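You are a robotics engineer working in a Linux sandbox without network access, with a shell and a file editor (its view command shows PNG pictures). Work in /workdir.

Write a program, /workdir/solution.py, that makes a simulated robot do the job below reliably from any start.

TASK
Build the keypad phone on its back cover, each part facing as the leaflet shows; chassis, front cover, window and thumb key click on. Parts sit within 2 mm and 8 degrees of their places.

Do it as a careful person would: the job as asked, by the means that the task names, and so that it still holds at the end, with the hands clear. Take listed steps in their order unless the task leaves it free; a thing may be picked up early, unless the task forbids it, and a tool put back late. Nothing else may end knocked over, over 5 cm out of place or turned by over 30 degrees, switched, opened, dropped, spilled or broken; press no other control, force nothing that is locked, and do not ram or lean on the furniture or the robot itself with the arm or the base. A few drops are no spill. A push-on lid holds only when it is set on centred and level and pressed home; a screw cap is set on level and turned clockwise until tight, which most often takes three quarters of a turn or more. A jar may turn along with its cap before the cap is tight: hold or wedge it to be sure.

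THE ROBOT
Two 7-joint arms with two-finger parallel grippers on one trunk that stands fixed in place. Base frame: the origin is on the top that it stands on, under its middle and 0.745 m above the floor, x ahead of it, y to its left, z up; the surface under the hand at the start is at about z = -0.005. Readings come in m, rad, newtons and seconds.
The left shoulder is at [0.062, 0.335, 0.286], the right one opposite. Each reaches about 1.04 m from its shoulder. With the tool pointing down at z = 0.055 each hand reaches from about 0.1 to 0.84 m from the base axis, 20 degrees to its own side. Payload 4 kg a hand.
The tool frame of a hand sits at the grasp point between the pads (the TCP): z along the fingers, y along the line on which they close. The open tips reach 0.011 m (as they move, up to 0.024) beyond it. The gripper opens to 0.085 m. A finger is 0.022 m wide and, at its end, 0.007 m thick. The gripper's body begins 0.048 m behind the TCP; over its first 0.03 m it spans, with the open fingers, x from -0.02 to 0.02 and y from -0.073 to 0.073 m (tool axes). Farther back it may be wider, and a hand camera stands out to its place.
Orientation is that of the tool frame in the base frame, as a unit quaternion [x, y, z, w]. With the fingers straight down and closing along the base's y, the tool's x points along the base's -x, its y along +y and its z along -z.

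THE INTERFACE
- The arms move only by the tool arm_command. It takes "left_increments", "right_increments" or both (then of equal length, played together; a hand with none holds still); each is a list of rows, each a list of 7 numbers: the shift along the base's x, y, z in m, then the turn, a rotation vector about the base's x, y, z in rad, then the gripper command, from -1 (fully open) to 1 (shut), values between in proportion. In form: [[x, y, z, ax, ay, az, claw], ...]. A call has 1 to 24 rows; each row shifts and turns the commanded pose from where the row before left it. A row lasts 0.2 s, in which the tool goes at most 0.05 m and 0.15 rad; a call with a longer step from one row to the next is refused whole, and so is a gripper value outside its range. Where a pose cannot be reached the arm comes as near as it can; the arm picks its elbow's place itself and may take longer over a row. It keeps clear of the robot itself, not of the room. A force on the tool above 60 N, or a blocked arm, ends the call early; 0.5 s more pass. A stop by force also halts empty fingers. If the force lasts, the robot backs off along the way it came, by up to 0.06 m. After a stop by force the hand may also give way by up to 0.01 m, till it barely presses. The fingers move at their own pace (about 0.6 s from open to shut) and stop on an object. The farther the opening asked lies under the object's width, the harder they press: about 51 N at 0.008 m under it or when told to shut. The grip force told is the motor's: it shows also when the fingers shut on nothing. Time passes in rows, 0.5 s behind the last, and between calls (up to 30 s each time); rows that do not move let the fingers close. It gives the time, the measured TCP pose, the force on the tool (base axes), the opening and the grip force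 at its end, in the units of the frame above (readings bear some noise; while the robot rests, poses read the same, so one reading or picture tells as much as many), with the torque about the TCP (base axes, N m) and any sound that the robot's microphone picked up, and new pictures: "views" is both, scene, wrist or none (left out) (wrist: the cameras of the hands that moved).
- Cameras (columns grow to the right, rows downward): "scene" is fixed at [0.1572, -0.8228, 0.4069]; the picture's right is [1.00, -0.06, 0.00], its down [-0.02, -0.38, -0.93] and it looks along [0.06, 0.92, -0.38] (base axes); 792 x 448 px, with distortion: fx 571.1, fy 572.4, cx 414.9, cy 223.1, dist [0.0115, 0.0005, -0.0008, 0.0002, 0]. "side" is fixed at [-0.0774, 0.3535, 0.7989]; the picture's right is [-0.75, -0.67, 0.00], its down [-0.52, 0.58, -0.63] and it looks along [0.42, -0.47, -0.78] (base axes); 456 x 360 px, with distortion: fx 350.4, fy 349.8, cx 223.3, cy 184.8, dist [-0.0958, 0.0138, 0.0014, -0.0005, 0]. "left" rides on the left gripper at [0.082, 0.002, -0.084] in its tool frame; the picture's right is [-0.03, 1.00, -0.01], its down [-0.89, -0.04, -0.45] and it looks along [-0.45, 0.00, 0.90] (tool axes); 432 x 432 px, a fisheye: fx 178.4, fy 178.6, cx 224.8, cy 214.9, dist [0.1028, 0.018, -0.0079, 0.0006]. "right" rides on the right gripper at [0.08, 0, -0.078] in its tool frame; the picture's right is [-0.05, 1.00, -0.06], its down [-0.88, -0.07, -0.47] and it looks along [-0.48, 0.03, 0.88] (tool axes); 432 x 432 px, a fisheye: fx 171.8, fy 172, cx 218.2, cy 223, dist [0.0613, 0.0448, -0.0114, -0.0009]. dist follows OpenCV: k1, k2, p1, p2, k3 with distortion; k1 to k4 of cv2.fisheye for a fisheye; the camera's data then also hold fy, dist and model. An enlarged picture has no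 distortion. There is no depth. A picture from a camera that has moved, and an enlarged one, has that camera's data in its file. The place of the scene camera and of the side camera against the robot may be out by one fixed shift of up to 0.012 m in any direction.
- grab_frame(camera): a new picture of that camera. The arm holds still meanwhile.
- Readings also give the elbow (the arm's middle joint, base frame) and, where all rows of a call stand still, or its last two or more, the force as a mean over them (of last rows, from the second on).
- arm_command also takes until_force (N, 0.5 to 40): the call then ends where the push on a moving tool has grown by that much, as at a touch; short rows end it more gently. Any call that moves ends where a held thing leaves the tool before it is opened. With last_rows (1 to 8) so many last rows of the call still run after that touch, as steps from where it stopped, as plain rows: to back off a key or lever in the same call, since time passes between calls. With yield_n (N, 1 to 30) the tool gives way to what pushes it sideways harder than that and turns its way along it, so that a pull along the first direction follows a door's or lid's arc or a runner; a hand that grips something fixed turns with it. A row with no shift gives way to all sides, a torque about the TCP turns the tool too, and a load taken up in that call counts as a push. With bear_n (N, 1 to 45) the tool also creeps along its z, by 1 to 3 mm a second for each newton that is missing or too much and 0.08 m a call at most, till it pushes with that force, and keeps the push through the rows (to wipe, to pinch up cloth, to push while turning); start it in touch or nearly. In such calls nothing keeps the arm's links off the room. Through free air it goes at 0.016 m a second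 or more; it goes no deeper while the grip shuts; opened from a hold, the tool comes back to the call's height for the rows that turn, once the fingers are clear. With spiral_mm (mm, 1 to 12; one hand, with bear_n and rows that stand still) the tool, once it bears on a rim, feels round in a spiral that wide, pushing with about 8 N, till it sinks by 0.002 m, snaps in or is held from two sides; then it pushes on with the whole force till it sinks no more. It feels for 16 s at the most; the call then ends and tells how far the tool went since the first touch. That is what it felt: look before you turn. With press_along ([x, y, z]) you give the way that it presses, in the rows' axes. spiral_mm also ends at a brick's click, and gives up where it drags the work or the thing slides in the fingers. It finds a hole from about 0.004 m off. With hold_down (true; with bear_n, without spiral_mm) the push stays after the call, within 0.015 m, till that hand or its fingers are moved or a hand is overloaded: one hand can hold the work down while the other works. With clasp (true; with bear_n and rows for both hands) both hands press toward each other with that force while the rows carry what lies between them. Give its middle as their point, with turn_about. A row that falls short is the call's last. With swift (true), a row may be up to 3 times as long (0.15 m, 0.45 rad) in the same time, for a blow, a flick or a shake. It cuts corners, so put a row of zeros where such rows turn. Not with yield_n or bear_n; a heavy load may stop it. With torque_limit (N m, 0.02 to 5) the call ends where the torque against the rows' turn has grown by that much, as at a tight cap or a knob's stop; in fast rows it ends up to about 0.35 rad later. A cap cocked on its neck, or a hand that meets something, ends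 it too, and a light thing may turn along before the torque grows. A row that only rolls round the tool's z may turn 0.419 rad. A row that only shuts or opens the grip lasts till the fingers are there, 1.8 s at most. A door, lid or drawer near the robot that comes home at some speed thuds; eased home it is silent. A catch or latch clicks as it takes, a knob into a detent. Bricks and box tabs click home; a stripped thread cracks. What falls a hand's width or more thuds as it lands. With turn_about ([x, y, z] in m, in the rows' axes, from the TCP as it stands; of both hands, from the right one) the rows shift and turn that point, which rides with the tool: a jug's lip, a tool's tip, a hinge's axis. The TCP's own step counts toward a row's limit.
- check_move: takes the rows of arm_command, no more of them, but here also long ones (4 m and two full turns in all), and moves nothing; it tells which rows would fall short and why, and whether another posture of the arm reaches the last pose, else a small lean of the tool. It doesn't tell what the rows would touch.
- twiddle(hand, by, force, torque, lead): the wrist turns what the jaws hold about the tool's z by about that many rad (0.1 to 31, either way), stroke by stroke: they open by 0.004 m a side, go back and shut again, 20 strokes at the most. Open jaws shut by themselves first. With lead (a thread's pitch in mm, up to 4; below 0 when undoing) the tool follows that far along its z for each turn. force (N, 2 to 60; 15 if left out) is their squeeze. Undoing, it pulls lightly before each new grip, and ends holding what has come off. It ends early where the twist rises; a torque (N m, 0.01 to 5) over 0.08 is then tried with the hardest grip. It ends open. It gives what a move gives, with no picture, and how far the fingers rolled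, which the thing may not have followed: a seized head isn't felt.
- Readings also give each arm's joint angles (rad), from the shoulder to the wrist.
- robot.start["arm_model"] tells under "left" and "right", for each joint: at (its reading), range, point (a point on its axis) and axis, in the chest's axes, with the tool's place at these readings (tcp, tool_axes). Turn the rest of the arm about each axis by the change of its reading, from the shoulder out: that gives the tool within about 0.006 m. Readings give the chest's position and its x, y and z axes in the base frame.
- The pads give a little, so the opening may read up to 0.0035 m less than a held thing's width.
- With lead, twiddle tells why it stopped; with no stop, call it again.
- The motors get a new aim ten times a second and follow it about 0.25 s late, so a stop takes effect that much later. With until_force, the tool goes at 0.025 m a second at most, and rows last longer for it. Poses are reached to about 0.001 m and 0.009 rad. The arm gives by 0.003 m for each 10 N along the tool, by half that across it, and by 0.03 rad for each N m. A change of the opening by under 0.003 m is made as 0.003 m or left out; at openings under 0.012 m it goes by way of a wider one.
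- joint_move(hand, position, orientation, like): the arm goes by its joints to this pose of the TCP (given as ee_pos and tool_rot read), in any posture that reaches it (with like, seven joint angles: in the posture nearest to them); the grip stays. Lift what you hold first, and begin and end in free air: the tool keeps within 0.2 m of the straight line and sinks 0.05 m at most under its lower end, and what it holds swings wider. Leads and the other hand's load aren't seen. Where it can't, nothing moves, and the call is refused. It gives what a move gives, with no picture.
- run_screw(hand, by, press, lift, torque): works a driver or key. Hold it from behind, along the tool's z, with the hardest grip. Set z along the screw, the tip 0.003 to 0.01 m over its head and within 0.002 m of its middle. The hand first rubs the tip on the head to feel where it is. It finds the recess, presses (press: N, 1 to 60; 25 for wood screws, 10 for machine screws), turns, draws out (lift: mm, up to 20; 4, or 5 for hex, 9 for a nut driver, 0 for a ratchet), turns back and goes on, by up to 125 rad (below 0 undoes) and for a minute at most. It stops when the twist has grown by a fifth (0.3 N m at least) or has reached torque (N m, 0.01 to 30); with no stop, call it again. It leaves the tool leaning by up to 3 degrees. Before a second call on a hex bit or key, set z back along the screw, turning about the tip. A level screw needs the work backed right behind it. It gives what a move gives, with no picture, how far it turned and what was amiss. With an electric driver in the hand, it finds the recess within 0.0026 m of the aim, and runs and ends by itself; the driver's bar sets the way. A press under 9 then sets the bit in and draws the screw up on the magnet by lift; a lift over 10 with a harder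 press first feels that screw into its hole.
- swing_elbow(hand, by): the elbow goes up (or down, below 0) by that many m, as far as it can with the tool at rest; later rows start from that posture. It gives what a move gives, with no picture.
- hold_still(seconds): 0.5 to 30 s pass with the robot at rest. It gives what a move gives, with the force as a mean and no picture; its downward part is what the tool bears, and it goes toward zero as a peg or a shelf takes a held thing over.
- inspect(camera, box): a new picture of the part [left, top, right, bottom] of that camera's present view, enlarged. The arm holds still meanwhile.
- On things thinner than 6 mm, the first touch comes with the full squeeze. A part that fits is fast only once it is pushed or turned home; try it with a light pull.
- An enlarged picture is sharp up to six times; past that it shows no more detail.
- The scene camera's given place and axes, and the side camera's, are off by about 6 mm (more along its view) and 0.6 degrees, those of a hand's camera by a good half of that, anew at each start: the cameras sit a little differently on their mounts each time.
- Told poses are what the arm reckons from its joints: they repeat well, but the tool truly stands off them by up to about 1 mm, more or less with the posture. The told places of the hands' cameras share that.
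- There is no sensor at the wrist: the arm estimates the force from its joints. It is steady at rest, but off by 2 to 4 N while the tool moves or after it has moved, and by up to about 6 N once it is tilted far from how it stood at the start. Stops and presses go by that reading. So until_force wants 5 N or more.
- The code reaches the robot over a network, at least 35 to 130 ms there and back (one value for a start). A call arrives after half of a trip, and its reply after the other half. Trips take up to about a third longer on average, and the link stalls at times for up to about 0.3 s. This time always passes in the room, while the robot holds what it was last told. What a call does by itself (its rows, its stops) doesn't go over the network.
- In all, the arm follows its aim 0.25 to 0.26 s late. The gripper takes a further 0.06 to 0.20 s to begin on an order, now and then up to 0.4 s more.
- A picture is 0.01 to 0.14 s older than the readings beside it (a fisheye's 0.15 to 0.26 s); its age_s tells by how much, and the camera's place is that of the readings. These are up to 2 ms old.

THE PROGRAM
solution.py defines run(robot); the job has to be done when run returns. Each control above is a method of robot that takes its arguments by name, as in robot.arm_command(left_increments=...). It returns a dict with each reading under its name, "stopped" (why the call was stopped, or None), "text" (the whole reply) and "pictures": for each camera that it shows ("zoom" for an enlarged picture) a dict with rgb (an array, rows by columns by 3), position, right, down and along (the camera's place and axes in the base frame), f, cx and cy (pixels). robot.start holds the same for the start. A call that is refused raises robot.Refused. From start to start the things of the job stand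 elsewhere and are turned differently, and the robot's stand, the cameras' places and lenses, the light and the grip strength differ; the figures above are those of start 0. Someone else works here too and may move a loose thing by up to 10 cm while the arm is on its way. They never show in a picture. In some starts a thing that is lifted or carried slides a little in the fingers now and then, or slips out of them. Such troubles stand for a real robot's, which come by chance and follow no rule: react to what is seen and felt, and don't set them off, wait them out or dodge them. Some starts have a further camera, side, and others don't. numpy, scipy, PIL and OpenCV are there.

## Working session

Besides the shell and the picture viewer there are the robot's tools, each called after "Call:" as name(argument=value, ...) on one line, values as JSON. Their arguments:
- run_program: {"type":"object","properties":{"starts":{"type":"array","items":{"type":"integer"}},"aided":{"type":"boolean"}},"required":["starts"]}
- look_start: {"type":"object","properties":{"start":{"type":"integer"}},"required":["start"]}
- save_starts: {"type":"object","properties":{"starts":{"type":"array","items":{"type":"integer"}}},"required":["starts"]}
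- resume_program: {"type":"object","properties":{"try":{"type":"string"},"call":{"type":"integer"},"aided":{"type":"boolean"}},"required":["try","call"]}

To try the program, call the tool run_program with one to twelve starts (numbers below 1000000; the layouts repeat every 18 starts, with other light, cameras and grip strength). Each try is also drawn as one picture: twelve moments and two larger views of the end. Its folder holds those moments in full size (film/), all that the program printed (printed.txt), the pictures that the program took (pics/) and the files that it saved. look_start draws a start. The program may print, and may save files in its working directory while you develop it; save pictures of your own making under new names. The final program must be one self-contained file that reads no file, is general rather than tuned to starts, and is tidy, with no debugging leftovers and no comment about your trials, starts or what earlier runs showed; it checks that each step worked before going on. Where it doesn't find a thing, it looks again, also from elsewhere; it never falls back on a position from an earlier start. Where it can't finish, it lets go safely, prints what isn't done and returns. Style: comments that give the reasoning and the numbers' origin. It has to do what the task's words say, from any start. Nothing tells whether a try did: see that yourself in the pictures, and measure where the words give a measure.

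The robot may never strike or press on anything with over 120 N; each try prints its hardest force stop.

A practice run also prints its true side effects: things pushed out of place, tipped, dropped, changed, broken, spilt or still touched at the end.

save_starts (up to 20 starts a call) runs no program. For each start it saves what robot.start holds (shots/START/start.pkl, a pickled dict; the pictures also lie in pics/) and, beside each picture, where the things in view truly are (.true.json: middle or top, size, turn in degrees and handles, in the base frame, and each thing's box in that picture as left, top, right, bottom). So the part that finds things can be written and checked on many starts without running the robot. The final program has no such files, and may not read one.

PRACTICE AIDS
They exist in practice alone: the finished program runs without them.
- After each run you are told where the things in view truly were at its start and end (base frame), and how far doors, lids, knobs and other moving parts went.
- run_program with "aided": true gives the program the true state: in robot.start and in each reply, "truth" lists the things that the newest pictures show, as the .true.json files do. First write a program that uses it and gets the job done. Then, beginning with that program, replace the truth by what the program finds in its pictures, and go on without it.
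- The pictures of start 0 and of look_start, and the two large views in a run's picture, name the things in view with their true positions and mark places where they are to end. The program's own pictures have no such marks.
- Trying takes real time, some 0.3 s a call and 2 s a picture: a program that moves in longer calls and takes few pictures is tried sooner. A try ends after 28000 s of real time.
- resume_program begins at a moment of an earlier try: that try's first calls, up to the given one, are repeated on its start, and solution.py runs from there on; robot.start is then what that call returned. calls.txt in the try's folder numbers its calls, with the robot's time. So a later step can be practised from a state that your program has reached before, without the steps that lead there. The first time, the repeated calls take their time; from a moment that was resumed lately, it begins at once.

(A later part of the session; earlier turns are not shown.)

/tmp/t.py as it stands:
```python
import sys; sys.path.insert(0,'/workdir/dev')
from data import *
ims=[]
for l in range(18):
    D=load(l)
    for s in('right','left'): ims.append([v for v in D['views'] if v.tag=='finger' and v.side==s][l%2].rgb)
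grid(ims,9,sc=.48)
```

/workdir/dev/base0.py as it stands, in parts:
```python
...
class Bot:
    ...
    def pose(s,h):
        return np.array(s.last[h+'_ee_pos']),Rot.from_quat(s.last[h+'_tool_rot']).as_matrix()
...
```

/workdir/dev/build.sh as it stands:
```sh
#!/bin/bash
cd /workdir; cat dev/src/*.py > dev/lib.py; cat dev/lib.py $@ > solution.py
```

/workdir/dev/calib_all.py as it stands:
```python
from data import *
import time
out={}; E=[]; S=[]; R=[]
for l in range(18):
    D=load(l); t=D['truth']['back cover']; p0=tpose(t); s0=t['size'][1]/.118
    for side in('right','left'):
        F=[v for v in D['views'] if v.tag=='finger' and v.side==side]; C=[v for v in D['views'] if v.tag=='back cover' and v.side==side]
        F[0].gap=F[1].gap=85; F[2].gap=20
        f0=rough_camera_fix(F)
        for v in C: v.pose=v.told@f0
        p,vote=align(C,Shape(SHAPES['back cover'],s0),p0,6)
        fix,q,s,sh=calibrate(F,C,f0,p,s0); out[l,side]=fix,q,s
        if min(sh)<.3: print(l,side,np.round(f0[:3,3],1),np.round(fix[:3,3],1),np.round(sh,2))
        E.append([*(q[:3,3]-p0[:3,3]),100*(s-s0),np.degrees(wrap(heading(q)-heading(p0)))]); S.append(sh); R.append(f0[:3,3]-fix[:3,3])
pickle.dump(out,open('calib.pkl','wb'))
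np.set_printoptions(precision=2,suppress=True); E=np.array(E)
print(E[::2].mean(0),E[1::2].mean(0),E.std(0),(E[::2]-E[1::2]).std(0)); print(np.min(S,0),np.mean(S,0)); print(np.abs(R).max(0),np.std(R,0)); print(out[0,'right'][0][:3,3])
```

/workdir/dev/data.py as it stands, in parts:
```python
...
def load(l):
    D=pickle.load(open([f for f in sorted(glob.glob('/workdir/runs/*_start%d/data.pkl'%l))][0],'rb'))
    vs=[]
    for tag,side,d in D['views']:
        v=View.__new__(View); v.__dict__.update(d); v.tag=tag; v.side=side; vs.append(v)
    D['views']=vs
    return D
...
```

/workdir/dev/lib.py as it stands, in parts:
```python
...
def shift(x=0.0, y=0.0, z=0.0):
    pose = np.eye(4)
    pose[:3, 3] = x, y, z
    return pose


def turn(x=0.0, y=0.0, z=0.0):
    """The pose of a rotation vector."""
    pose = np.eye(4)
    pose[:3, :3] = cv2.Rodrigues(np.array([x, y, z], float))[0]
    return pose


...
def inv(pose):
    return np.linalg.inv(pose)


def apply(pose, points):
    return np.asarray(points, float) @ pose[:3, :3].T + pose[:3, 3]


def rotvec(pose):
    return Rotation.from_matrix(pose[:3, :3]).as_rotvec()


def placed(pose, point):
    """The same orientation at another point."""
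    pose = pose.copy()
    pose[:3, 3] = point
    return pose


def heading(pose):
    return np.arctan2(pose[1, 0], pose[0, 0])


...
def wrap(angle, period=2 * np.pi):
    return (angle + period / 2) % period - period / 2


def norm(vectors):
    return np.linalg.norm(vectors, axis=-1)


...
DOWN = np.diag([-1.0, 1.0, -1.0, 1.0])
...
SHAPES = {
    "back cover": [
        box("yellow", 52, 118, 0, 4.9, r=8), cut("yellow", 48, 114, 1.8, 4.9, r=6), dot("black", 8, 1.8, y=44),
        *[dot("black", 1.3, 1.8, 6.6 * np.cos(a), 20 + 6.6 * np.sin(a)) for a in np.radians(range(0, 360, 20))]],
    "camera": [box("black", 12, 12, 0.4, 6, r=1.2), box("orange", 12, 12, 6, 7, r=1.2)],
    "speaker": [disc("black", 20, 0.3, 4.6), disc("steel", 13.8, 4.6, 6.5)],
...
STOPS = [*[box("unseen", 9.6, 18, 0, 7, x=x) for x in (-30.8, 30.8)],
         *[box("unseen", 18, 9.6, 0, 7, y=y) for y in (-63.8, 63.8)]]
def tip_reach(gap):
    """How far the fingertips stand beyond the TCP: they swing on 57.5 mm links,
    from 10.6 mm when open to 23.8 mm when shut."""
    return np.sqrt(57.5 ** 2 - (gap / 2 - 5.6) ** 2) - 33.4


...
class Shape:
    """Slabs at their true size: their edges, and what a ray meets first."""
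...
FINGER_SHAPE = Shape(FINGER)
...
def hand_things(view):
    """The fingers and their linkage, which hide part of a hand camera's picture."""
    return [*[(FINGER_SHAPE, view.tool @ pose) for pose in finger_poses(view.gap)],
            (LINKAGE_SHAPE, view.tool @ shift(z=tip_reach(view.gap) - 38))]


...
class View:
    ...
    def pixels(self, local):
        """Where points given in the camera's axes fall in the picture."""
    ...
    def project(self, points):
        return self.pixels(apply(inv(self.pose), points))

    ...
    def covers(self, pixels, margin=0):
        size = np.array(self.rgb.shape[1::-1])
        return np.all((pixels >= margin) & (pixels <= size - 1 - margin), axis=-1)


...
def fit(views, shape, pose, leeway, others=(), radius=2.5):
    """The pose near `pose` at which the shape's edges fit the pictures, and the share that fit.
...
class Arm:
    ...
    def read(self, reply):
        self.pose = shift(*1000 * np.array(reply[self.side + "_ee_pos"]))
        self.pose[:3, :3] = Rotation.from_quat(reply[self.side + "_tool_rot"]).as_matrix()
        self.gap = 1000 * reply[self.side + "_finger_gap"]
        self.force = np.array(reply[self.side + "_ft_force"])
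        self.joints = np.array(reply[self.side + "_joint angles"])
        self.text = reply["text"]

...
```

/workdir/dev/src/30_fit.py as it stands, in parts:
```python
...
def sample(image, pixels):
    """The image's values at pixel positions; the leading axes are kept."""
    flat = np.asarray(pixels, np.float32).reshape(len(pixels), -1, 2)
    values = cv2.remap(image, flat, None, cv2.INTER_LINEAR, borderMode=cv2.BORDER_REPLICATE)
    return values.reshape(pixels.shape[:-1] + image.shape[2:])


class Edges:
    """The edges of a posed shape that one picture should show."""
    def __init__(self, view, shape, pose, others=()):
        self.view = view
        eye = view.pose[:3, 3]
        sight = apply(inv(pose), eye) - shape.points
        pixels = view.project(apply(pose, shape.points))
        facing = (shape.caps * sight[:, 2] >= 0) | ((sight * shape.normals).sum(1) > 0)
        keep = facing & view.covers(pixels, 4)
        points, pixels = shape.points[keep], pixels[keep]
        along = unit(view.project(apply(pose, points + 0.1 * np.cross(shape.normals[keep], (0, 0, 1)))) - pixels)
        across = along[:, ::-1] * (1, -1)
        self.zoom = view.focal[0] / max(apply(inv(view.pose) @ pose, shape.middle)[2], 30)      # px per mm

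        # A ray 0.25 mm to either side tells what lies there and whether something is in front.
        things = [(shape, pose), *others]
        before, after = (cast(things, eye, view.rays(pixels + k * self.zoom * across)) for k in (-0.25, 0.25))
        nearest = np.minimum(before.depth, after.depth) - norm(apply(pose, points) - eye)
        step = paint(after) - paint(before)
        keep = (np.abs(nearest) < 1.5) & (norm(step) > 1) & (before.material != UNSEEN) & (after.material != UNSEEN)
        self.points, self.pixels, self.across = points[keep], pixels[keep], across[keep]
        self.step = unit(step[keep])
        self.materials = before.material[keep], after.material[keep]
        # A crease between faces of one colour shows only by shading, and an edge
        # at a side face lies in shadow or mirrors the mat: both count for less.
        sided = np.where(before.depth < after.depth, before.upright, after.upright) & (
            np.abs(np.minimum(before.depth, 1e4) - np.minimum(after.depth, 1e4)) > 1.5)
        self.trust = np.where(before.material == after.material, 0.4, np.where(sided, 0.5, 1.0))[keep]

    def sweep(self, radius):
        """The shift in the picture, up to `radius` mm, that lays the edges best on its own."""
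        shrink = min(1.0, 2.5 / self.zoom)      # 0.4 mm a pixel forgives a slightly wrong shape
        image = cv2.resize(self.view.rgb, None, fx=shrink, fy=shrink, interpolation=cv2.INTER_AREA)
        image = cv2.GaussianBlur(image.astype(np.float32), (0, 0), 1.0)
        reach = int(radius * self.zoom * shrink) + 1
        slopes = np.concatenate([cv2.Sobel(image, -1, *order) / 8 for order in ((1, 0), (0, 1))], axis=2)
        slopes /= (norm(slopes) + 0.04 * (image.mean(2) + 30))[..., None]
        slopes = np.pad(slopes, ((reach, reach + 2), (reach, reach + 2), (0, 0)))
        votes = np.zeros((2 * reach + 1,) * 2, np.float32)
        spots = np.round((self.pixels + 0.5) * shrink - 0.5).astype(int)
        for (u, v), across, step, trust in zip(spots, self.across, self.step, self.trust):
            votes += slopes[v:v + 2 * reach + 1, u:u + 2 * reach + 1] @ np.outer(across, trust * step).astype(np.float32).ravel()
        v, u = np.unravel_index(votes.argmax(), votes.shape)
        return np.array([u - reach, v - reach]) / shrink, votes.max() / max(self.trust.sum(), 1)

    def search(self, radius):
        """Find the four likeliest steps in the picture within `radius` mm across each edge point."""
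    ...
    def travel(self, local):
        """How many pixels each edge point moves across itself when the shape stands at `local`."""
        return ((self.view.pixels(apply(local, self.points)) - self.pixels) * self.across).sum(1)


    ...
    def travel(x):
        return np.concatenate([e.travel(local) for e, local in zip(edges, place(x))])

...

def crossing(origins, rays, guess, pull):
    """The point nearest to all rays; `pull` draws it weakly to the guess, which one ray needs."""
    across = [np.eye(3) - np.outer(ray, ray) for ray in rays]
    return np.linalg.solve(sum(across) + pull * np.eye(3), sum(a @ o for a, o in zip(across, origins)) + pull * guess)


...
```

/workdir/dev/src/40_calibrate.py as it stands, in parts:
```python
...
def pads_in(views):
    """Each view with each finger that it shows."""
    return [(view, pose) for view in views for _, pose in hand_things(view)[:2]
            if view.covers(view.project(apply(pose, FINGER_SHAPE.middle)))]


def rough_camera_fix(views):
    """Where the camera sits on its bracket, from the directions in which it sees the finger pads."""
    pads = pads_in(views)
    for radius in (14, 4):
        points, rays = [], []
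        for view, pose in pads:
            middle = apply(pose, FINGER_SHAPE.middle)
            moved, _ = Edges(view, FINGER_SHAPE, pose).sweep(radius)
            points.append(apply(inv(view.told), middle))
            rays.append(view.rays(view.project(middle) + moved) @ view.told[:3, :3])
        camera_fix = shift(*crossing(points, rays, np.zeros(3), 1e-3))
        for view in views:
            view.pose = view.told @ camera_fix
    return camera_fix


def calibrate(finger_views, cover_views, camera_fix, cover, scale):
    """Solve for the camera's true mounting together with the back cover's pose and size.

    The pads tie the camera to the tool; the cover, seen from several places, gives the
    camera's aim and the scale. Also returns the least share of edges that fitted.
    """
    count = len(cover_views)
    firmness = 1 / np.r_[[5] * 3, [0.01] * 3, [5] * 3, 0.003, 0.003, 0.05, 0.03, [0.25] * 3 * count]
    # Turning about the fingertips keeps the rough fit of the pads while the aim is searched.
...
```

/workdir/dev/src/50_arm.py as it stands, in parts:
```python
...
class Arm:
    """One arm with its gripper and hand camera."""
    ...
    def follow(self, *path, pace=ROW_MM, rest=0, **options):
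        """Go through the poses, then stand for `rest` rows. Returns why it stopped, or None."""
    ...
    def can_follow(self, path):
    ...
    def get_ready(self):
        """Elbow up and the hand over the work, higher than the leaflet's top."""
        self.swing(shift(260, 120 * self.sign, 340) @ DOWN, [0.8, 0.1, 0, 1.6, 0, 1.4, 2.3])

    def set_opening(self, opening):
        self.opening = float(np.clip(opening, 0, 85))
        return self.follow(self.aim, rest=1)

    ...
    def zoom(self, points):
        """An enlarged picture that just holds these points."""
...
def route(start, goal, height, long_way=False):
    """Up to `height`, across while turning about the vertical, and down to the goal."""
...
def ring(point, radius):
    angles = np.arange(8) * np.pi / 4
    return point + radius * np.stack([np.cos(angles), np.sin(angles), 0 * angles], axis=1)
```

View /tmp/m.png

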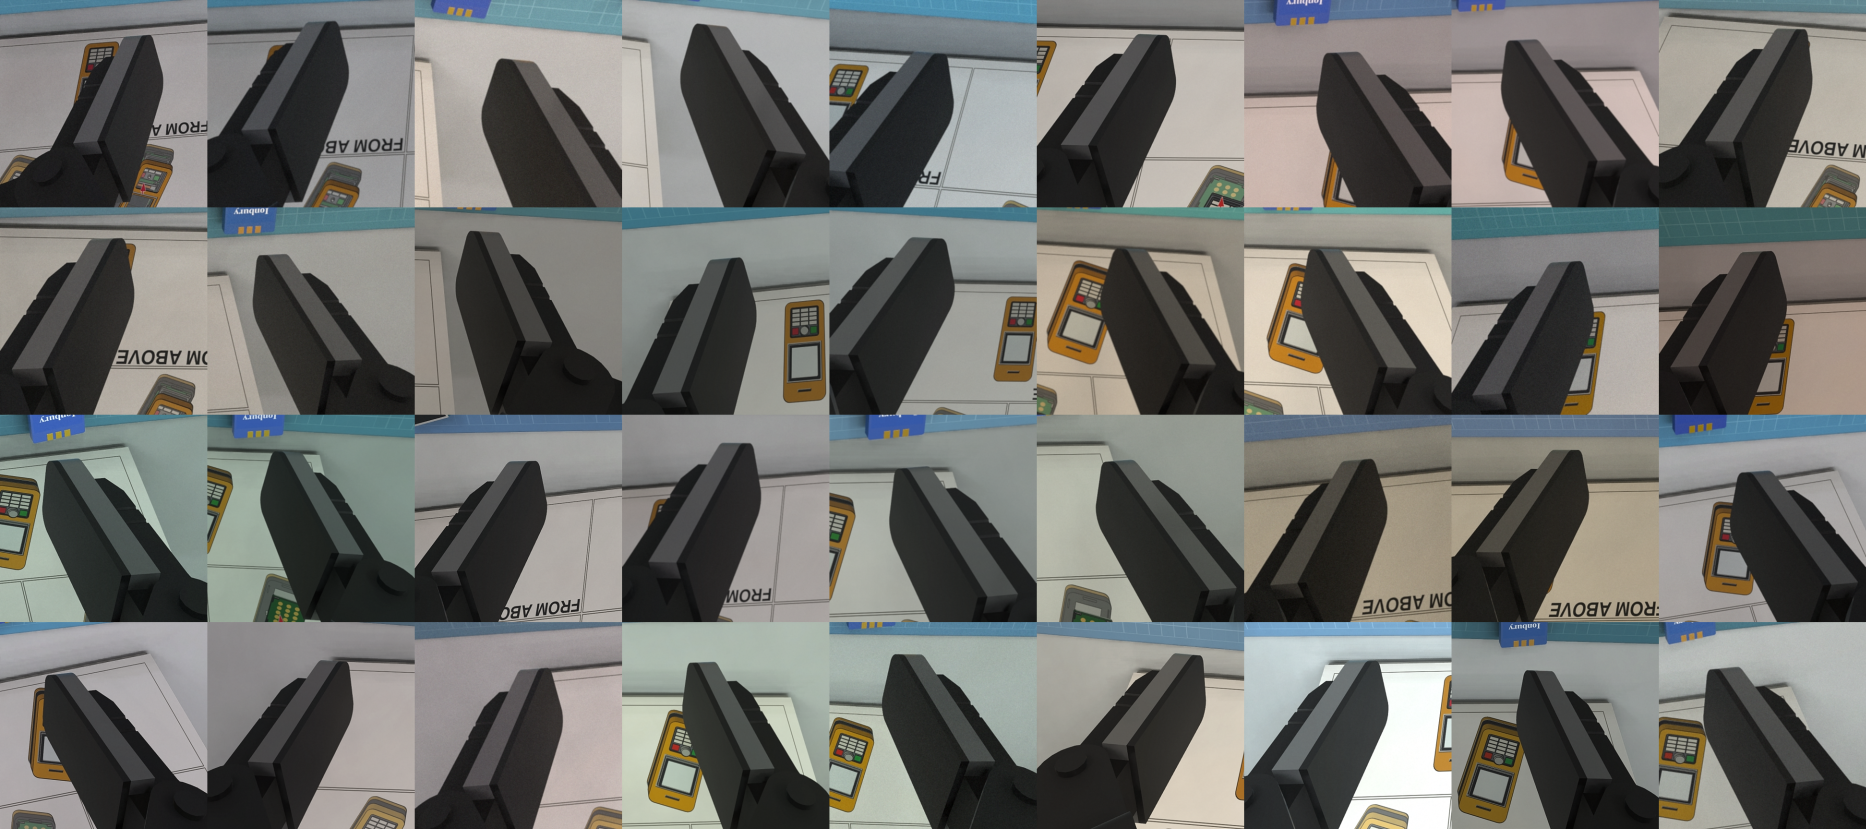

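```bash
cd /workdir/dev; python3 - <<'EOF'
s=open('src/30_fit.py').read()
s=s.replace('''"""The shift in the picture, up to `radius` mm, that lays the edges best on its own."""''','''"""How well the edges meet the picture's at each shift up to `radius` mm, as a function of the shift in pixels."""''')
s=s.replace('''        v, u = np.unravel_index(votes.argmax(), votes.shape)
        return np.array([u - reach, v - reach]) / shrink, votes.max() / max(self.trust.sum(), 1)
''','''        return lambda moved: sample(votes / max(self.trust.sum(), 1), moved * shrink + reach)
''')
a=s.index('def crossing')
s=s[:a]+'''def best_shift(edges, reach):
    """The shift, up to `reach` mm along each base axis, at which edges meet their pictures best; also how well."""
    steps = [np.linspace(-r, r, 2 * int(min(2 * r, 28)) + 1) for r in reach]
    shifts = np.stack(np.meshgrid(*steps), axis=-1)
    votes = np.mean([e.sweep(norm(reach))(e.view.project(e.middle + shifts) - e.view.project(e.middle))
                     for e in edges], axis=0)
    return shifts.reshape(-1, 3)[votes.argmax()], votes.max()


def align(views, shape, pose, reach, others=()):
    moved, vote = best_shift([Edges(view, shape, pose, [*others, *hand_things(view)]) for view in views], reach)
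    return shift(*moved) @ pose, vote


'''
s=s.replace('''        self.view = view
        eye''','''        self.view, self.middle = view, apply(pose, shape.middle)
        eye''').replace('apply(inv(view.pose) @ pose, shape.middle)[2]','apply(inv(view.pose), self.middle)[2]')
open('src/30_fit.py','w').write(s)
s=open('src/40_calibrate.py').read()
a=s.index('def rough_camera_fix'); b=s.index('def calibrate')
s=s[:a]+'''def rough_camera_fix(views):
    """Where the camera sits on its bracket, from pictures of the finger pads taken in one pose."""
    camera_fix = np.eye(4)
    for reach in (14, 4):
        moved, _ = best_shift([Edges(view, FINGER_SHAPE, pose) for view, pose in pads_in(views)], [reach] * 3)
        camera_fix = camera_fix @ shift(*-moved @ views[0].told[:3, :3])
        for view in views:
            view.pose = view.told @ camera_fix
    return camera_fix


'''+s[b:]
open('src/40_calibrate.py','w').write(s)
EOF
./build.sh; sed -i 's/s0),p0,6)/s0),p0,[6,6,6])/; s/if min(sh)<.3: print.*/if min(sh)<.3: print(l,side,np.round(f0[:3,3],1),np.round(fix[:3,3],1),np.round(sh,2)[:6],G); [report(v) for v in F[2:]]/; s/F\[0\].gap=F\[1\].gap=85/G=[round(v.gap,1) for v in F]; F[0].gap=F[1].gap=85/' calib_all.py; sed -n '/^def report/,/print(o)/p' /tmp/t.py >/dev/null; cat >> data.py <<'EOF'
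def report(v):
    o='   %.1f '%v.gap
    for sh,p in hand_things(v)[:2]:
        if not v.covers(v.project(apply(p,sh.middle))): continue
        e=Edges(v,sh,p).search(.6); loc=inv(v.pose)@p; P=e.points
        for name,m,ax in(('strip',(P[:,2]>10.5)&(abs(P[:,0]-1.6)<.01),0),('out',(P[:,2]>9.5)&(P[:,0]>6.49),0),('heel',(P[:,2]>9.5)&(P[:,1]>37.2)&(P[:,0]>1.6),1)):
            J=e.travel(loc@shift(*1e-3*np.eye(3)[ax]))/1e-3
            o+=' %s %5.2f'%(name,np.median(e.offsets[m,0]/J[m])) if m.any() else ' %s  -   '%name
        o+=' |'
    print(o)
EOF
python3 calib_all.py
```

```text
0 right [-1.3 -1.4 -7.7] [ -0.9  -1.5 -10.1] [0.66 0.73 0.3  0.41 0.73 0.78] [85.3, 85.3, 20.4, 59.2]
   20.0  strip  0.20 out  0.19 heel  0.11 | strip  0.16 out  0.15 heel  0.12 |
   59.2  strip -0.09 out -0.07 heel  0.04 | strip -0.01 out  1.39 heel  0.03 |
1 left [0.2 3.4 2.4] [-0.3  2.9  1.6] [0.69 0.64 0.35 0.19 0.74 0.76] [85.2, 85.2, 19.6, 67.2]
   20.0  strip -0.20 out -0.21 heel  0.07 | strip -0.27 out -0.28 heel  0.00 |
   67.2  strip -0.06 out -0.03 heel  0.12 | strip -0.03 out -0.01 heel -0.02 |
3 right [-2.9 -2.7  4.1] [-3.5 -2.5  2.6] [0.69 0.67 0.22 0.21 0.77 0.77] [85.2, 85.2, 19.6, 50.8]
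   20.0  strip -0.25 out -0.26 heel  0.10 | strip -0.25 out -0.25 heel  0.08 |
   50.8  strip  0.02 out  0.07 heel  0.14 | strip  0.01 out  0.07 heel  0.09 |
6 right [ 1.2 -1.6  4.8] [ 1.4 -2.   3.9] [0.71 0.69 0.2  0.28 0.6  0.68] [85.2, 85.2, 20.4, 70.4]
   20.0  strip  0.23 out  0.21 heel  0.15 | strip  0.20 out  0.22 heel  0.16 |
   70.4  strip -0.14 out  0.39 heel  0.06 | strip -0.10 out  0.02 heel  0.07 |
10 left [1.1 3.5 4.3] [1.7 2.7 2.9] [0.57 0.57 0.43 0.16 0.59 0.6 ] [85.1, 85.1, 19.6, 66.1]
   20.0  strip -0.16 out -0.16 heel  0.15 | strip -0.28 out -0.26 heel  0.12 |
   66.1  strip -0.16 out  0.57 heel  0.04 | strip -0.17 out -0.09 heel -0.01 |
12 right [-0.6  0.3  6.2] [-0.4  0.3  4.8] [0.68 0.69 0.27 0.45 0.75 0.76] [85.2, 85.2, 20.4, 57.1]
   20.0  strip  0.21 out  0.21 heel  0.08 | strip  0.14 out  0.13 heel  0.05 |
   57.1  strip -0.05 out -0.04 heel -0.01 | strip -0.01 out -0.02 heel -0.01 |
14 left [-0.1 -2.  -0.5] [-1.1 -1.7 -2.5] [0.73 0.71 0.26 0.31 0.5  0.54] [85.3, 85.3, 20.4, 52.4]
   20.0  strip  0.21 out  0.21 heel  0.10 | strip  0.19 out  0.19 heel  0.09 |
   52.4  strip -0.17 out -0.13 heel  0.05 | strip -0.17 out -0.08 heel  0.06 |
15 right [-0.4 -0.6 -3.6] [-0.4 -0.6 -5.1] [0.7  0.68 0.26 0.29 0.42 0.46] [85.1, 85.1, 20.5, 66.6]
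   20.0  strip  0.22 out  0.21 heel  0.17 | strip  0.20 out  0.19 heel  0.14 |
   66.6  strip -0.26 out -0.20 heel  0.03 | strip -0.22 out -0.15 heel -0.03 |
17 left [ 2.9 -0.7  1.5] [ 3.  -1.3  0.3] [0.71 0.68 0.17 0.29 0.4  0.48] [85.0, 85.0, 20.3, 73.3]
   20.0  strip  0.27 out  0.24 heel  0.08 | strip  0.20 out  0.18 heel  0.07 |
   73.3  strip -0.28 out -0.23 heel -0.08 | strip -0.23 out -0.11 heel -0.14 |
[ 0.12 -0.01  0.42  0.09  0.12] [ 0.05 -0.12  0.43  0.09  0.09] [0.54 0.38 0.44 0.28 0.21] [0.69 0.43 0.47 0.14 0.09]
[0.57 0.57 0.17 0.16 0.4  0.46 0.71 0.39 0.61 0.78] [0.69 0.68 0.52 0.51 0.67 0.7  0.82 0.71 0.74 0.86]
[0.94 0.93 2.46] [0.46 0.35 0.51]
[ -0.86  -1.45 -10.12]
```

```bash
cd /workdir/dev
sed -i 's/; F\[0\].gap=F\[1\].gap=85; F\[2\].gap=20//' calib_all.py; python3 calib_all.py | tail -4
cat > trial1.py <<'EOF'
import pickle
NAMES={'back cover':'back cover','camera module':'camera','loudspeaker':'speaker','phone battery':'battery','chassis':'chassis','front cover':'front cover','buzzer motor':'buzzer','earpiece':'earpiece','main board':'board','screen module':'screen','keypad':'keypad','screen window':'window','thumb key':'thumb key'}
SEATS={'back cover':((0,0,0),None,0,0),'camera':((0,44,1.8),'back cover',3.3,0),'speaker':((0,20,1.8),'back cover',1.8,1.3),'battery':((0,-25.4,1.8),'back cover',3.5,0),'chassis':((0,0,5),'back cover',3,0),
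'earpiece':((9,47,12),'chassis',2.8,.3),'buzzer':((-13,47,12),'chassis',2.5,.5),'board':((0,-9,12),'chassis',.8,0),'keypad':((0,-33,15),'board',1.2,0),'screen':((0,15,15),'board',1.2,0),
'front cover':((0,0,12),'chassis',2.5,0),'thumb key':((0,-21.8,22),'keypad',1,0),'window':((0,15,21.5),'front cover',.4,1.4)}
def run(robot):
    A={s:Arm(robot,s) for s in('left','right')}; D={'views':[],'truth':{}}; log=open('log.txt','w',1); np.set_printoptions(precision=2,suppress=True)
    def L(*a): print(*a,file=log)
    def keep(tag,a,v): D['views'].append((tag,a.side,v.__dict__)); return v
    def travel(a,goal,h=75,tag=''):
        for lw in(False,True):
            p=route(a.aim,goal,h,lw)
            if a.can_follow(p):
                st=a.follow(*p,rest=3); st and L('STOP',tag,st); return True
        L('  no',tag,a.side,np.round(goal[:3,3]),a.check[:200]); return False
    def truth(a):
        for t in robot.grab_frame(camera=a.side)['truth']: D['truth'][NAMES.get(t['name'],t['name'])]=t
    def tpose(n):
        t=D['truth'][n]; c=1000*np.array(t['centre']); c[2]=1000*t['foot_top_z'][0]; return shift(*c)@turn(z=np.radians(t['yaw']))
    for t in robot.start['truth']: D['truth'][NAMES.get(t['name'],t['name'])]=t
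    def look(a,P,back,lat,h,tag,r,yaw=0):
        F=shift(*P)@turn(z=yaw); R=placed(F@DOWN,[0,0,0]); goal=placed(R,apply(F,[-back,lat,h])-apply(R,a.mount[:3,3]))
        if travel(a,goal,75,tag): return keep(tag,a,a.zoom(ring(P,r)))
    def park(a): a.follow(placed(a.aim,[*a.aim[:2,3],340])); a.park()
    def said(a): return a.text.split('truth')[0].replace('\n',' ')[:700]
    for a in A.values(): a.follow(placed(a.aim,[*a.aim[:2,3],340]))
    cur=[None]
    def use(a):
        if cur[0] is not a: park(A['left' if a.side=='right' else 'right']); a.get_ready(); cur[0]=a
        return a
    B=tpose('back cover'); sc=D['truth']['back cover']['size'][1]/.118; y0=heading(B)+np.pi/2
    for s in('left','right'):
        a=use(A[s]); F=[]; truth(a)
        for g in(80,30):
            a.set_opening(g); a.follow(a.aim,rest=2)
            for y in(-g/2-3,g/2+3): F.append(keep('finger',a,a.zoom(apply(a.pose,[[0,y,tip_reach(g)-42],[15,y,tip_reach(g)+8]]))))
        f0=a.camera_fix=rough_camera_fix(F)
        C=[look(a,B[:3,3],*k[:3],'back cover',72,y0+k[3]) for k in[(60,0,260,0),(30,80,160,0),(30,-80,160,0),(40,0,160,a.sign*1.4),(40,0,160,a.sign*2.6),(80,0,170,0)]]; C=[c for c in C if c]
        p,_=align(C,Shape(SHAPES['back cover'],sc),B,[5,5,5])
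        for CC in([c for c in C if abs(wrap(heading(c.tool)-np.pi-y0))<.3],C):
            fix,q,s1,sh=calibrate(F,CC,f0,p,sc); L(s,len(CC),fix[:3,3],np.degrees(rotvec(fix)),q[:3,3],s1,np.array(sh))
        a.camera_fix=fix; B=q; sc=s1; D[s]=a.mount
        a.opening=0; T=B@shift(0,-25,1.8*sc+tip_reach(0))@turn(z=np.pi/2)@DOWN; travel(a,shift(z=6)@T); st=a.follow(shift(z=-4)@T,pace=1,until_force=6); L('touch',a.pose[2,3]-T[2,3],a.force,st)
        a.follow(shift(z=-2)@a.aim,rest=2); L('touch',a.pose[2,3]-T[2,3],a.force); a.follow(shift(z=50)@T); a.opening=80
    SH={n:Shape(s,sc) for n,s in SHAPES.items()}; rel={'back cover':np.eye(4)}
    def others(n): return [(Shape(STOPS,sc),B)]+[(SH[m],B@r) for m,r in rel.items() if m!=n]
    def servo(a,T,tag):
        for k in range(3):
            e=T[:3,3]-a.pose[:3,3]; L('   servo',tag,e,np.degrees(rotvec(T@inv(a.pose))))
            if np.abs(e).max()<.55: break
            a.follow(shift(*np.round(e))@a.aim,rest=2)
    def pe(q,p): return np.r_[(inv(p)@q)[:3,3],np.degrees(rotvec(inv(p)@q))]
    for n,(seat,base,tips,high) in list(SEATS.items())[1:]:
        sh=SH[n]; p=tpose(n); P=p[:3,3]; w=sh.body.w; L('==',n)
        ok=lambda a: norm(P[:2]-[60,330*a.sign])>330
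        a=use(cur[0] if ok(cur[0]) else A['left' if cur[0].side=='right' else 'right']); a.opening=80
        look(a,P,45,45,165,n,sh.radius+15,y0); truth(a); p=tpose(n); P=p[:3,3]
        V=[look(a,P,45,l,165,n,sh.radius+12,y0) for l in(45,-45)]
        p,_=align(V,sh,p,[4,4,4]); p,s=fit(V,sh,p,[2,2,2,.003,.003,.05]); L(' found',p[:3,3],s)
        yaw=heading(p)+np.pi/2 if sh.body.r<w/2 else y0
        if sh.body.r>=w/2: p=shift(*p[:3,3])@turn(z=y0-np.pi/2)
        T=shift(*p[:3,3])@shift(z=tips*sc+tip_reach(w))@turn(z=yaw)@DOWN; a.opening=w+8
        travel(a,shift(z=15)@T); st=a.follow(T,until_force=8,pace=4); a.follow(a.aim,rest=1); servo(a,T,'pick'); T=a.pose
        a.set_opening(w-3); a.follow(a.aim,rest=1); L(' grip',st,w,a.gap,a.force,pe(a.pose,T)); H=inv(a.pose)@p; L(' held0',H[:3,3]); H[1,3]=0
        a.follow(shift(z=10)@a.aim,pace=5); a.follow(shift(z=45)@a.aim,rest=2)
        S=lambda: B@shift(*sc*np.array(seat))
        v=look(a,apply(B,[0,0,10]),-15,0,170,'seat '+n,72,y0); q,s=fit([v],SH[base],B@rel[base],[1,1,.2,.002,.002,.01],others(base)+[(sh,v.tool@H)]); L(' base',pe(q,B@rel[base]),s); B=q@inv(rel[base])
        v=keep('held '+n,a,a.zoom(ring((a.pose@H)[:3,3],sh.radius+4))); q,s=fit([v],sh,v.tool@H,[.5,.5,.3,.02,.02,.02]); L(' held',pe(q,v.tool@H),s,a.gap); H=inv(v.tool)@q; v.held=q
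        T=S()@inv(H); T=placed(turn(z=heading(T)-np.pi)@DOWN,[0,0,0]); T=placed(T,S()[:3,3]-apply(T,H[:3,3]))
        travel(a,shift(z=9)@T); servo(a,shift(z=9)@T,'place')
        v=keep('hover '+n,a,a.zoom(ring(apply(B,[0,0,10]),65))); q,s=fit([v],SH[base],B@rel[base],[1,1,.2,.002,.002,.01],others(base)+[(sh,v.tool@H)]); L(' base',pe(q,B@rel[base]),s)
        f0=a.force.copy(); top=a.aim
        for d in(5,6,7,8,9,10,11,12):
            a.follow(shift(z=-d)@top,pace=2,rest=2); L('   down',d,(a.pose[:3,3]-T[:3,3]),a.force-f0,'CLICK' if 'click' in a.text else '')
            if abs(a.force[2]-f0[2])>7: break
        a.set_opening(w+4); a.follow(a.aim,rest=1); a.follow(shift(z=15)@a.aim,pace=5)
        def check():
            a.follow(shift(z=30)@a.aim); a.opening=80
            V=[look(a,S()[:3,3],45,l,165,'placed '+n,sh.radius+12,y0) for l in(45,-45)]; q,s=fit(V,sh,S(),[1,1,2,.03,.03,.05],others(n)); L(' placed',pe(q,S()),s)
            truth(a); t=D['truth'][n]; L(' truth',apply(inv(B),1000*np.array(t['centre'])),1000*np.array(t['foot_top_z'])-B[2,3],t['yaw'],t['tilt'])
        check()
        if n in('chassis','front cover','thumb key','window'):
            g=40*sc if n=='front cover' else 0; a.opening=g; hh={'chassis':7,'front cover':11.3,'thumb key':4.6,'window':2.4}[n]
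            T=S()@shift(z=hh*sc+tip_reach(g))@turn(z=np.pi/2)@DOWN; travel(a,shift(z=8)@T); f0=a.force.copy()
            for d in range(0,26,2):
                st=a.follow(shift(z=-d)@T,pace=2,rest=1); L('   press',d,(a.pose[:3,3]-T[:3,3]),a.force-f0,st)
                if 'click' in a.text: L(said(a)); break
                if abs(a.force[2]-f0[2])>45 or st: break
            a.follow(shift(z=10)@T,pace=5); check()
        rel[n]=shift(*sc*np.array(seat)); pickle.dump(D,open('data.pkl','wb'))
EOF
sed -i 's/shift(260, 120 \* self.sign, 340) @ DOWN, \[0.8, 0.1,/shift(300, 60 * self.sign, 340) @ DOWN, [0.8, 0.2,/' src/50_arm.py; ./build.sh dev/trial1.py; python3 - <<'EOF'
import sys; sys.path.insert(0,'/workdir/dev')
from data import *
for l in(1,4,10,15): print(l,{n[:4]:[int(1000*c) for c in t['centre'][:2]] for n,t in load(l)['truth'].items() if n in SHAPES})
EOF
```

```text
[ 0.01 -0.02  0.6   0.09  0.13] [ 0.03 -0.13  0.54  0.1   0.1 ] [0.52 0.38 0.42 0.28 0.21] [0.67 0.41 0.49 0.14 0.1 ]
[0.6  0.61 0.55 0.52 0.39 0.52 0.71 0.39 0.61 0.78] [0.68 0.69 0.7  0.71 0.71 0.72 0.82 0.71 0.75 0.86]
[0.95 1.   2.74] [0.45 0.41 0.45]
[ -0.89  -1.52 -10.53]
1 {'batt': [358, 182], 'spea': [342, 231], 'came': [359, 309], 'buzz': [362, 13], 'earp': [344, -135], 'boar': [247, -48], 'scre': [218, -129], 'keyp': [290, -119], 'chas': [237, 315], 'fron': [249, 183], 'wind': [216, -191], 'thum': [342, -167], 'back': [271, 69]}
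4 {'batt': [389, 164], 'spea': [353, 236], 'came': [370, 291], 'buzz': [395, -58], 'earp': [393, -121], 'boar': [287, -67], 'scre': [258, -157], 'keyp': [342, -153], 'chas': [240, 312], 'fron': [257, 176], 'wind': [272, -241], 'thum': [370, -214], 'back': [304, 38]}
10 {'batt': [325, 71], 'spea': [266, 120], 'came': [351, 198], 'buzz': [321, -134], 'earp': [316, -189], 'boar': [200, -138], 'scre': [314, -248], 'keyp': [250, -258], 'chas': [209, 78], 'fron': [234, 222], 'wind': [177, -275], 'thum': [164, -211], 'back': [242, -28]}
15 {'batt': [320, 138], 'spea': [279, 205], 'came': [330, 263], 'buzz': [313, -69], 'earp': [310, -123], 'boar': [198, -81], 'scre': [167, -148], 'keyp': [252, -152], 'chas': [203, 279], 'fron': [213, 148], 'wind': [165, -215], 'thum': [304, -210], 'back': [231, 35]}
```

Call:
run_program(starts=[4], aided=true)

```text
start 4: the program crashed; ended at 98 s after 82 calls; force stops 0; side effects: none; picture: runs/011_start4/film.png
truly, at the start (base frame, m): phone battery middle [0.389, 0.164, 0.01], turned -92.0 degrees; loudspeaker middle [0.353, 0.236, 0.003], turned -72.0 degrees; camera module middle [0.37, 0.291, 0.01], turned -84.0 degrees; buzzer motor middle [0.395, -0.058, 0.002], turned -105.0 degrees; earpiece middle [0.393, -0.121, 0.002], turned -100.0 degrees; main board middle [0.287, -0.067, 0.009], turned -76.0 degrees; screen module middle [0.258, -0.157, 0.009], turned -74.0 degrees; keypad middle [0.342, -0.153, 0.011], turned -84.0 degrees; chassis middle [0.24, 0.312, 0.006], turned -104.0 degrees; front cover middle [0.257, 0.176, 0.005], turned 97.0 degrees; screen window middle [0.272, -0.241, 0.008], turned -89.0 degrees; thumb key middle [0.37, -0.214, 0.002], turned 46.0 degrees; keypad phone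 leaflet middle [0.548, 0.035, 0.121], turned -87.0 degrees; back cover middle [0.304, 0.038, 0.003], turned -84.0 degrees; blue small plug middle [0.229, 0.423, -0.001], turned 162.0 degrees; green round plug middle [0.271, 0.479, 0.0], turned -174.0 degrees
truly, at the end (base frame, m): phone battery middle [0.389, 0.164, 0.01], turned -92.0 degrees; loudspeaker middle [0.353, 0.236, 0.003], turned -72.0 degrees; camera module middle [0.37, 0.291, 0.01], turned -84.0 degrees; buzzer motor middle [0.395, -0.058, 0.002], turned -105.0 degrees; earpiece middle [0.393, -0.121, 0.002], turned -100.0 degrees; main board middle [0.287, -0.067, 0.009], turned -76.0 degrees; screen module middle [0.258, -0.157, 0.009], turned -74.0 degrees; keypad middle [0.342, -0.153, 0.011], turned -84.0 degrees; chassis middle [0.24, 0.312, 0.006], turned -104.0 degrees; front cover middle [0.257, 0.176, 0.005], turned 97.0 degrees; screen window middle [0.272, -0.241, 0.008], turned -89.0 degrees; thumb key middle [0.37, -0.214, 0.002], turned 46.0 degrees; back cover middle [0.304, 0.038, 0.003], turned -84.0 degrees; keypad phone leaflet middle [0.548, 0.035, 0.121], turned -87.0 degrees; blue small plug middle [0.229, 0.423, -0.001], turned 162.0 degrees; green round plug middle [0.271, 0.479, 0.0], turned -174.0 degrees
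Traceback (most recent call last):
  File "solution.py", line 700, in run
    p,_=align(V,sh,p,[4,4,4]); p,s=fit(V,sh,p,[2,2,2,.003,.003,.05]); L(' found',p[:3,3],s)
        ~~~~~^^^^^^^^^^^^^^^^
  File "solution.py", line 469, in align
    moved, vote = best_shift([Edges(view, shape, pose, [*others, *hand_things(view)]) for view in views], reach)
                                                                  ~~~~~~~~~~~^^^^^^
  File "solution.py", line 270, in hand_things
    return [*[(FINGER_SHAPE, view.tool @ pose) for pose in finger_poses(view.gap)],
                                                                        ^^^^^^^^
AttributeError: 'NoneType' object has no attribute 'gap'
```

```bash
cd /workdir; cat runs/011_start4/log.txt
```

```text
left 4 [2.01 1.74 1.06] [ 0.29  0.17 -0.12] [303.29  37.02  -0.56] 1.0427079250025426 [0.72 0.69 0.75 0.71 0.86 0.76 0.79 0.86]
left 6 [1.97 1.78 1.03] [ 0.32  0.2  -0.11] [303.2   37.1   -0.57] 1.0421768146919494 [0.72 0.69 0.75 0.69 0.86 0.76 0.8  0.79 0.79 0.85]
touch -0.09928989300226121 [ 0.6 -0.5  1.4] stopped in row 10 (left hand): the force on the tool changed by as much as was asked; the commanded pose now lies on the row's line, as far along as the tool got
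touch -0.2992898930022605 [0.2 0.3 5.1]
right 4 [-1.39  1.97 -1.72] [0.19 0.27 0.08] [303.26  37.16  -1.53] 1.0439929259277363 [0.72 0.69 0.63 0.6  0.84 0.71 0.78 0.88]
right 6 [-1.42  1.84 -1.64] [0.11 0.29 0.08] [303.49  37.23  -1.79] 1.0447087911097626 [0.73 0.69 0.61 0.59 0.84 0.7  0.77 0.77 0.78 0.87]
touch 0.11592822446241513 [-0.7  0.7 -1. ] stopped in row 10 (right hand): the force on the tool changed by as much as was asked; the commanded pose now lies on the row's line, as far along as the tool got
touch 0.11592822446241513 [-1.2  0.1  2.8]
== camera
  no camera right [397. 345.  90.] right hand would fall short: row 4, 5 (row 4: joint 7 at its end (1 is at the shoulder); short by 0.044 m and 0.838 rad; no clear posture reaches the last pose from here; it does with the tool turned 
  no camera right [397. 345.  90.] right hand would fall short: row 4, 5 (row 4: joint 7 at its end (1 is at the shoulder); short by 0.044 m and 0.838 rad; no clear posture reaches the last pose from here; it does with the tool turned 
```

```bash
cd /workdir/dev; python3 - <<'EOF'
s=open('trial1.py').read()
s=s.replace("ok=lambda a: norm(P[:2]-[60,330*a.sign])>330","ok=lambda a: 670>norm(P[:2]-[60,330*a.sign])>280")
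s=s.replace("a.camera_fix=fix; B=q;","a.camera_fix=fix; a.B=B=q;")
s=s.replace("else 'right']); a.opening=80\n","else 'right']); a.opening=80; B=a.B\n")
s=s.replace("rel[n]=shift(*sc*np.array(seat));","rel[n]=shift(*sc*np.array(seat)); a.B=B;")
s=s.replace("look(a,P,45,45,165,n,sh.radius+15,y0); truth","look(a,P,45,45*a.sign,165,n,sh.radius+15,y0); truth").replace("n,sh.radius+12,y0) for l in(45,-45)]\n        p,_","n,sh.radius+12,y0) for l in(75*a.sign,-15*a.sign)]\n        p,_")
open('trial1.py','w').write(s)
EOF
./build.sh dev/trial1.py
```

```text
(no output)
```

Call:
run_program(starts=[4], aided=true)

```text
start 4: the program ran to its end; ended at 803 s after 735 calls; force stops 1, the hardest at 67 N; side effects: none; picture: runs/012_start4/film.png
truly, at the start (base frame, m): phone battery middle [0.389, 0.164, 0.01], turned -92.0 degrees; loudspeaker middle [0.353, 0.236, 0.003], turned -72.0 degrees; camera module middle [0.37, 0.291, 0.01], turned -84.0 degrees; buzzer motor middle [0.395, -0.058, 0.002], turned -105.0 degrees; earpiece middle [0.393, -0.121, 0.002], turned -100.0 degrees; main board middle [0.287, -0.067, 0.009], turned -76.0 degrees; screen module middle [0.258, -0.157, 0.009], turned -74.0 degrees; keypad middle [0.342, -0.153, 0.011], turned -84.0 degrees; chassis middle [0.24, 0.312, 0.006], turned -104.0 degrees; front cover middle [0.257, 0.176, 0.005], turned 97.0 degrees; screen window middle [0.272, -0.241, 0.008], turned -89.0 degrees; thumb key middle [0.37, -0.214, 0.002], turned 46.0 degrees; keypad phone leaflet middle [0.548, 0.035, 0.121], turned -87.0 degrees; back cover middle [0.304, 0.038, 0.003], turned -84.0 degrees; blue small plug middle [0.229, 0.423, -0.001], turned 162.0 degrees; green round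 plug middle [0.271, 0.479, 0.0], turned -174.0 degrees
truly, at the end (base frame, m): phone battery middle [0.411, 0.044, 0.003], turned -70.0 degrees; loudspeaker middle [0.338, -0.159, 0.012], turned -74.0 degrees; camera module middle [0.364, -0.157, 0.012], turned -87.0 degrees; buzzer motor middle [0.351, 0.056, 0.009], turned -105.0 degrees; earpiece middle [0.353, 0.033, 0.009], turned -85.0 degrees; main board middle [0.295, 0.036, 0.009], turned -84.0 degrees; screen module middle [0.254, -0.126, 0.001], turned -85.0 degrees; keypad middle [0.27, 0.034, 0.014], turned -84.0 degrees; chassis middle [0.304, 0.037, 0.006], turned -84.0 degrees; front cover middle [0.308, 0.038, 0.015], turned -85.0 degrees; screen window middle [0.321, 0.038, 0.021], turned -85.0 degrees; thumb key middle [0.282, 0.035, 0.019], turned 41.0 degrees; keypad phone leaflet middle [0.548, 0.035, 0.121], turned -87.0 degrees; back cover middle [0.317, -0.159, 0.01], turned -87.0 degrees; blue small plug middle [0.229, 0.423, -0.001], turned 162.0 degrees
```

```bash
cd /workdir; head -75 runs/012_start4/log.txt | tail -67 | cut -c1-200
```

```text
== camera
 found [370.02 290.48   7.  ] 0.7526626571991584
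   servo pick [0.12 0.28 0.24] [0.11 0.01 0.04]
 grip None 12.528714677685652 12.3 [-2.  -0.3  1.5] [ 0.  0.  0. -0. -0.  0.]
 held0 [-0.15  0.32 27.3 ]
 base [ 0.15  0.06 -0.04  0.02  0.   -0.03] 0.803947162368967
 held [ 0.23 -0.23 -0.09  0.74 -0.02 -0.02] 0.5191862305577261 12.3
   servo place [ 1.29  0.13 -0.2 ] [ 0.11  0.01 -0.06]
   servo place [-0.31  0.23 -0.1 ] [ 0.11  0.01 -0.06]
 base [-0.12 -0.09  0.08 -0.   -0.    0.01] 0.7730719563602508
   down 5 [ 0.71 -0.13  3.7 ] [1.  0.2 0.7] 
   down 6 [0.41 0.17 2.9 ] [ 0.8 -0.2  0.9] 
   down 7 [0.41 0.07 2.  ] [0.6 0.3 0.7] 
   down 8 [0.31 0.27 0.4 ] [ 0.6 -0.1  2.3] 
   down 9 [ 0.61 -0.03  0.3 ] [ 1.4 -0.5  4.5] 
   down 10 [ 0.61 -0.03  0.3 ] [ 1.1 -0.4  5.2] 
   down 11 [ 0.61 -0.03  0.3 ] [0.9 0.6 7.7] 
 placed [-0.17  0.46  0.25  0.82  0.3   0.08] 0.6229383773371302
 truth [-0.1  47.03  5.67] [1.74 8.74] -84.0 0
== speaker
 found [353.4  235.67  -0.87] 0.546116981401062
   servo pick [ 0.8  -0.33  0.41] [0.11 0.12 0.16]
   servo pick [ 0.3  -0.03  0.81] [0.11 0.01 0.16]
   servo pick [ 0.4   0.17 -0.49] [0.11 0.12 0.16]
 grip None 20.88119112947609 20.400000000000002 [ 2.2 -0.3  2.7] [ 0.   0.   0.1 -0.   0.  -0. ]
 held0 [-0.37  0.18 26.17]
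 base [-0.38  0.3   0.    0.01 -0.    0.02] 0.8306939338320599
 held [0.03 0.09 0.01 0.24 0.11 0.  ] 0.3054418316618438 20.400000000000002
   servo place [1.   0.05 1.04] [ 0.11  0.01 -0.18]
   servo place [ 0.3   0.35 -0.36] [ 0.11  0.01 -0.18]
 base [-0.03 -0.19 -0.05  0.   -0.    0.02] 0.75839427258572
   down 5 [-0.2  -0.15  3.96] [ 0.3 -0.6  0.5] 
   down 6 [-0.1  -0.25  3.06] [ 0.3 -0.1  0.9] 
   down 7 [-0.1  -0.45  2.06] [0.1 0.1 1. ] 
   down 8 [-0.2  -0.45  0.96] [ 0.1 -0.1  0.4] 
   down 9 [-0.2  -0.45  0.86] [-0.3  0.1  2.7] 
   down 10 [-0.2  -0.55  0.86] [-0.7  0.5  5.1] 
   down 11 [-0.2  -0.55  0.76] [-1.1  0.9  7.4] 
 placed [ 0.26 -0.5  -0.48  0.96  1.29  0.  ] 0.41305849831466795
 truth [-0.36 20.66  5.7 ] [1.74 8.74] -73.0 0
== battery
 found [389.05 163.88   6.53] 0.7523655595488004
   servo pick [ 1.05 -0.02  1.05] [ 0.11 -0.    0.21]
   servo pick [ 0.55 -0.02 -0.15] [ 0.11 -0.    0.21]
   servo pick [-0.85 -0.22 -0.15] [ 0.11 -0.    0.21]
 grip None 37.58614403305696 37.6 [ 1.  -1.5  3.1] [-0.1  0.  -0.1 -0.   0.   0. ]
 held0 [-0.67 -0.24 26.37]
STOP seat battery stopped in row 8 (left hand): the held thing left the tool; the commanded pose is now the measured one
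 base [ 0.32 -0.06  0.11 -0.   -0.   -0.02] 0.771356351166429
 held [-0.02  0.18  0.04 -0.28 -0.01 -0.01] 0.11920302278220835 35.2
   servo place [-0.15 -0.17  0.54] [-0.01  0.11 -0.24]
 base [ 0.08 -0.29  0.01 -0.   -0.   -0.02] 0.7139558276175787
   down 5 [0.25 0.17 3.56] [ 0.7 -0.3  0.4] 
   down 6 [0.25 0.27 2.66] [ 0.8 -0.8  0.8] 
   down 7 [0.15 0.07 1.56] [-0.3 -0.8  1.1] 
   down 8 [0.05 0.07 0.36] [-0.3 -0.1  1.1] 
   down 9 [ 0.05  0.27 -0.44] [-0.3  0.   1.1] 
   down 10 [ 0.05  0.17 -1.64] [0.2 0.4 1.1] 
   down 11 [ 0.05 -0.13 -2.64] [0.3 0.3 0.3] 
   down 12 [ 0.35 -0.13 -3.34] [0.7 0.2 1.4] 
 placed [-0.01  0.69  2.53  0.22  0.98  0.2 ] 0.08884480155388785
 truth [  4.13 107.67   3.45] [-0.37  7.63] -70.0 0
== chassis
 found [239.98 311.71  -2.43] 0.9185452759897361
   servo pick [-0.52  0.91 -0.19] [ 0.13  0.1  -0.09]
   servo pick [ 0.78 -0.69  0.51] [ 0.13  0.1  -0.09]
   servo pick [-0.22  0.51 -0.69] [ 0.13  0.1  -0.09]
```

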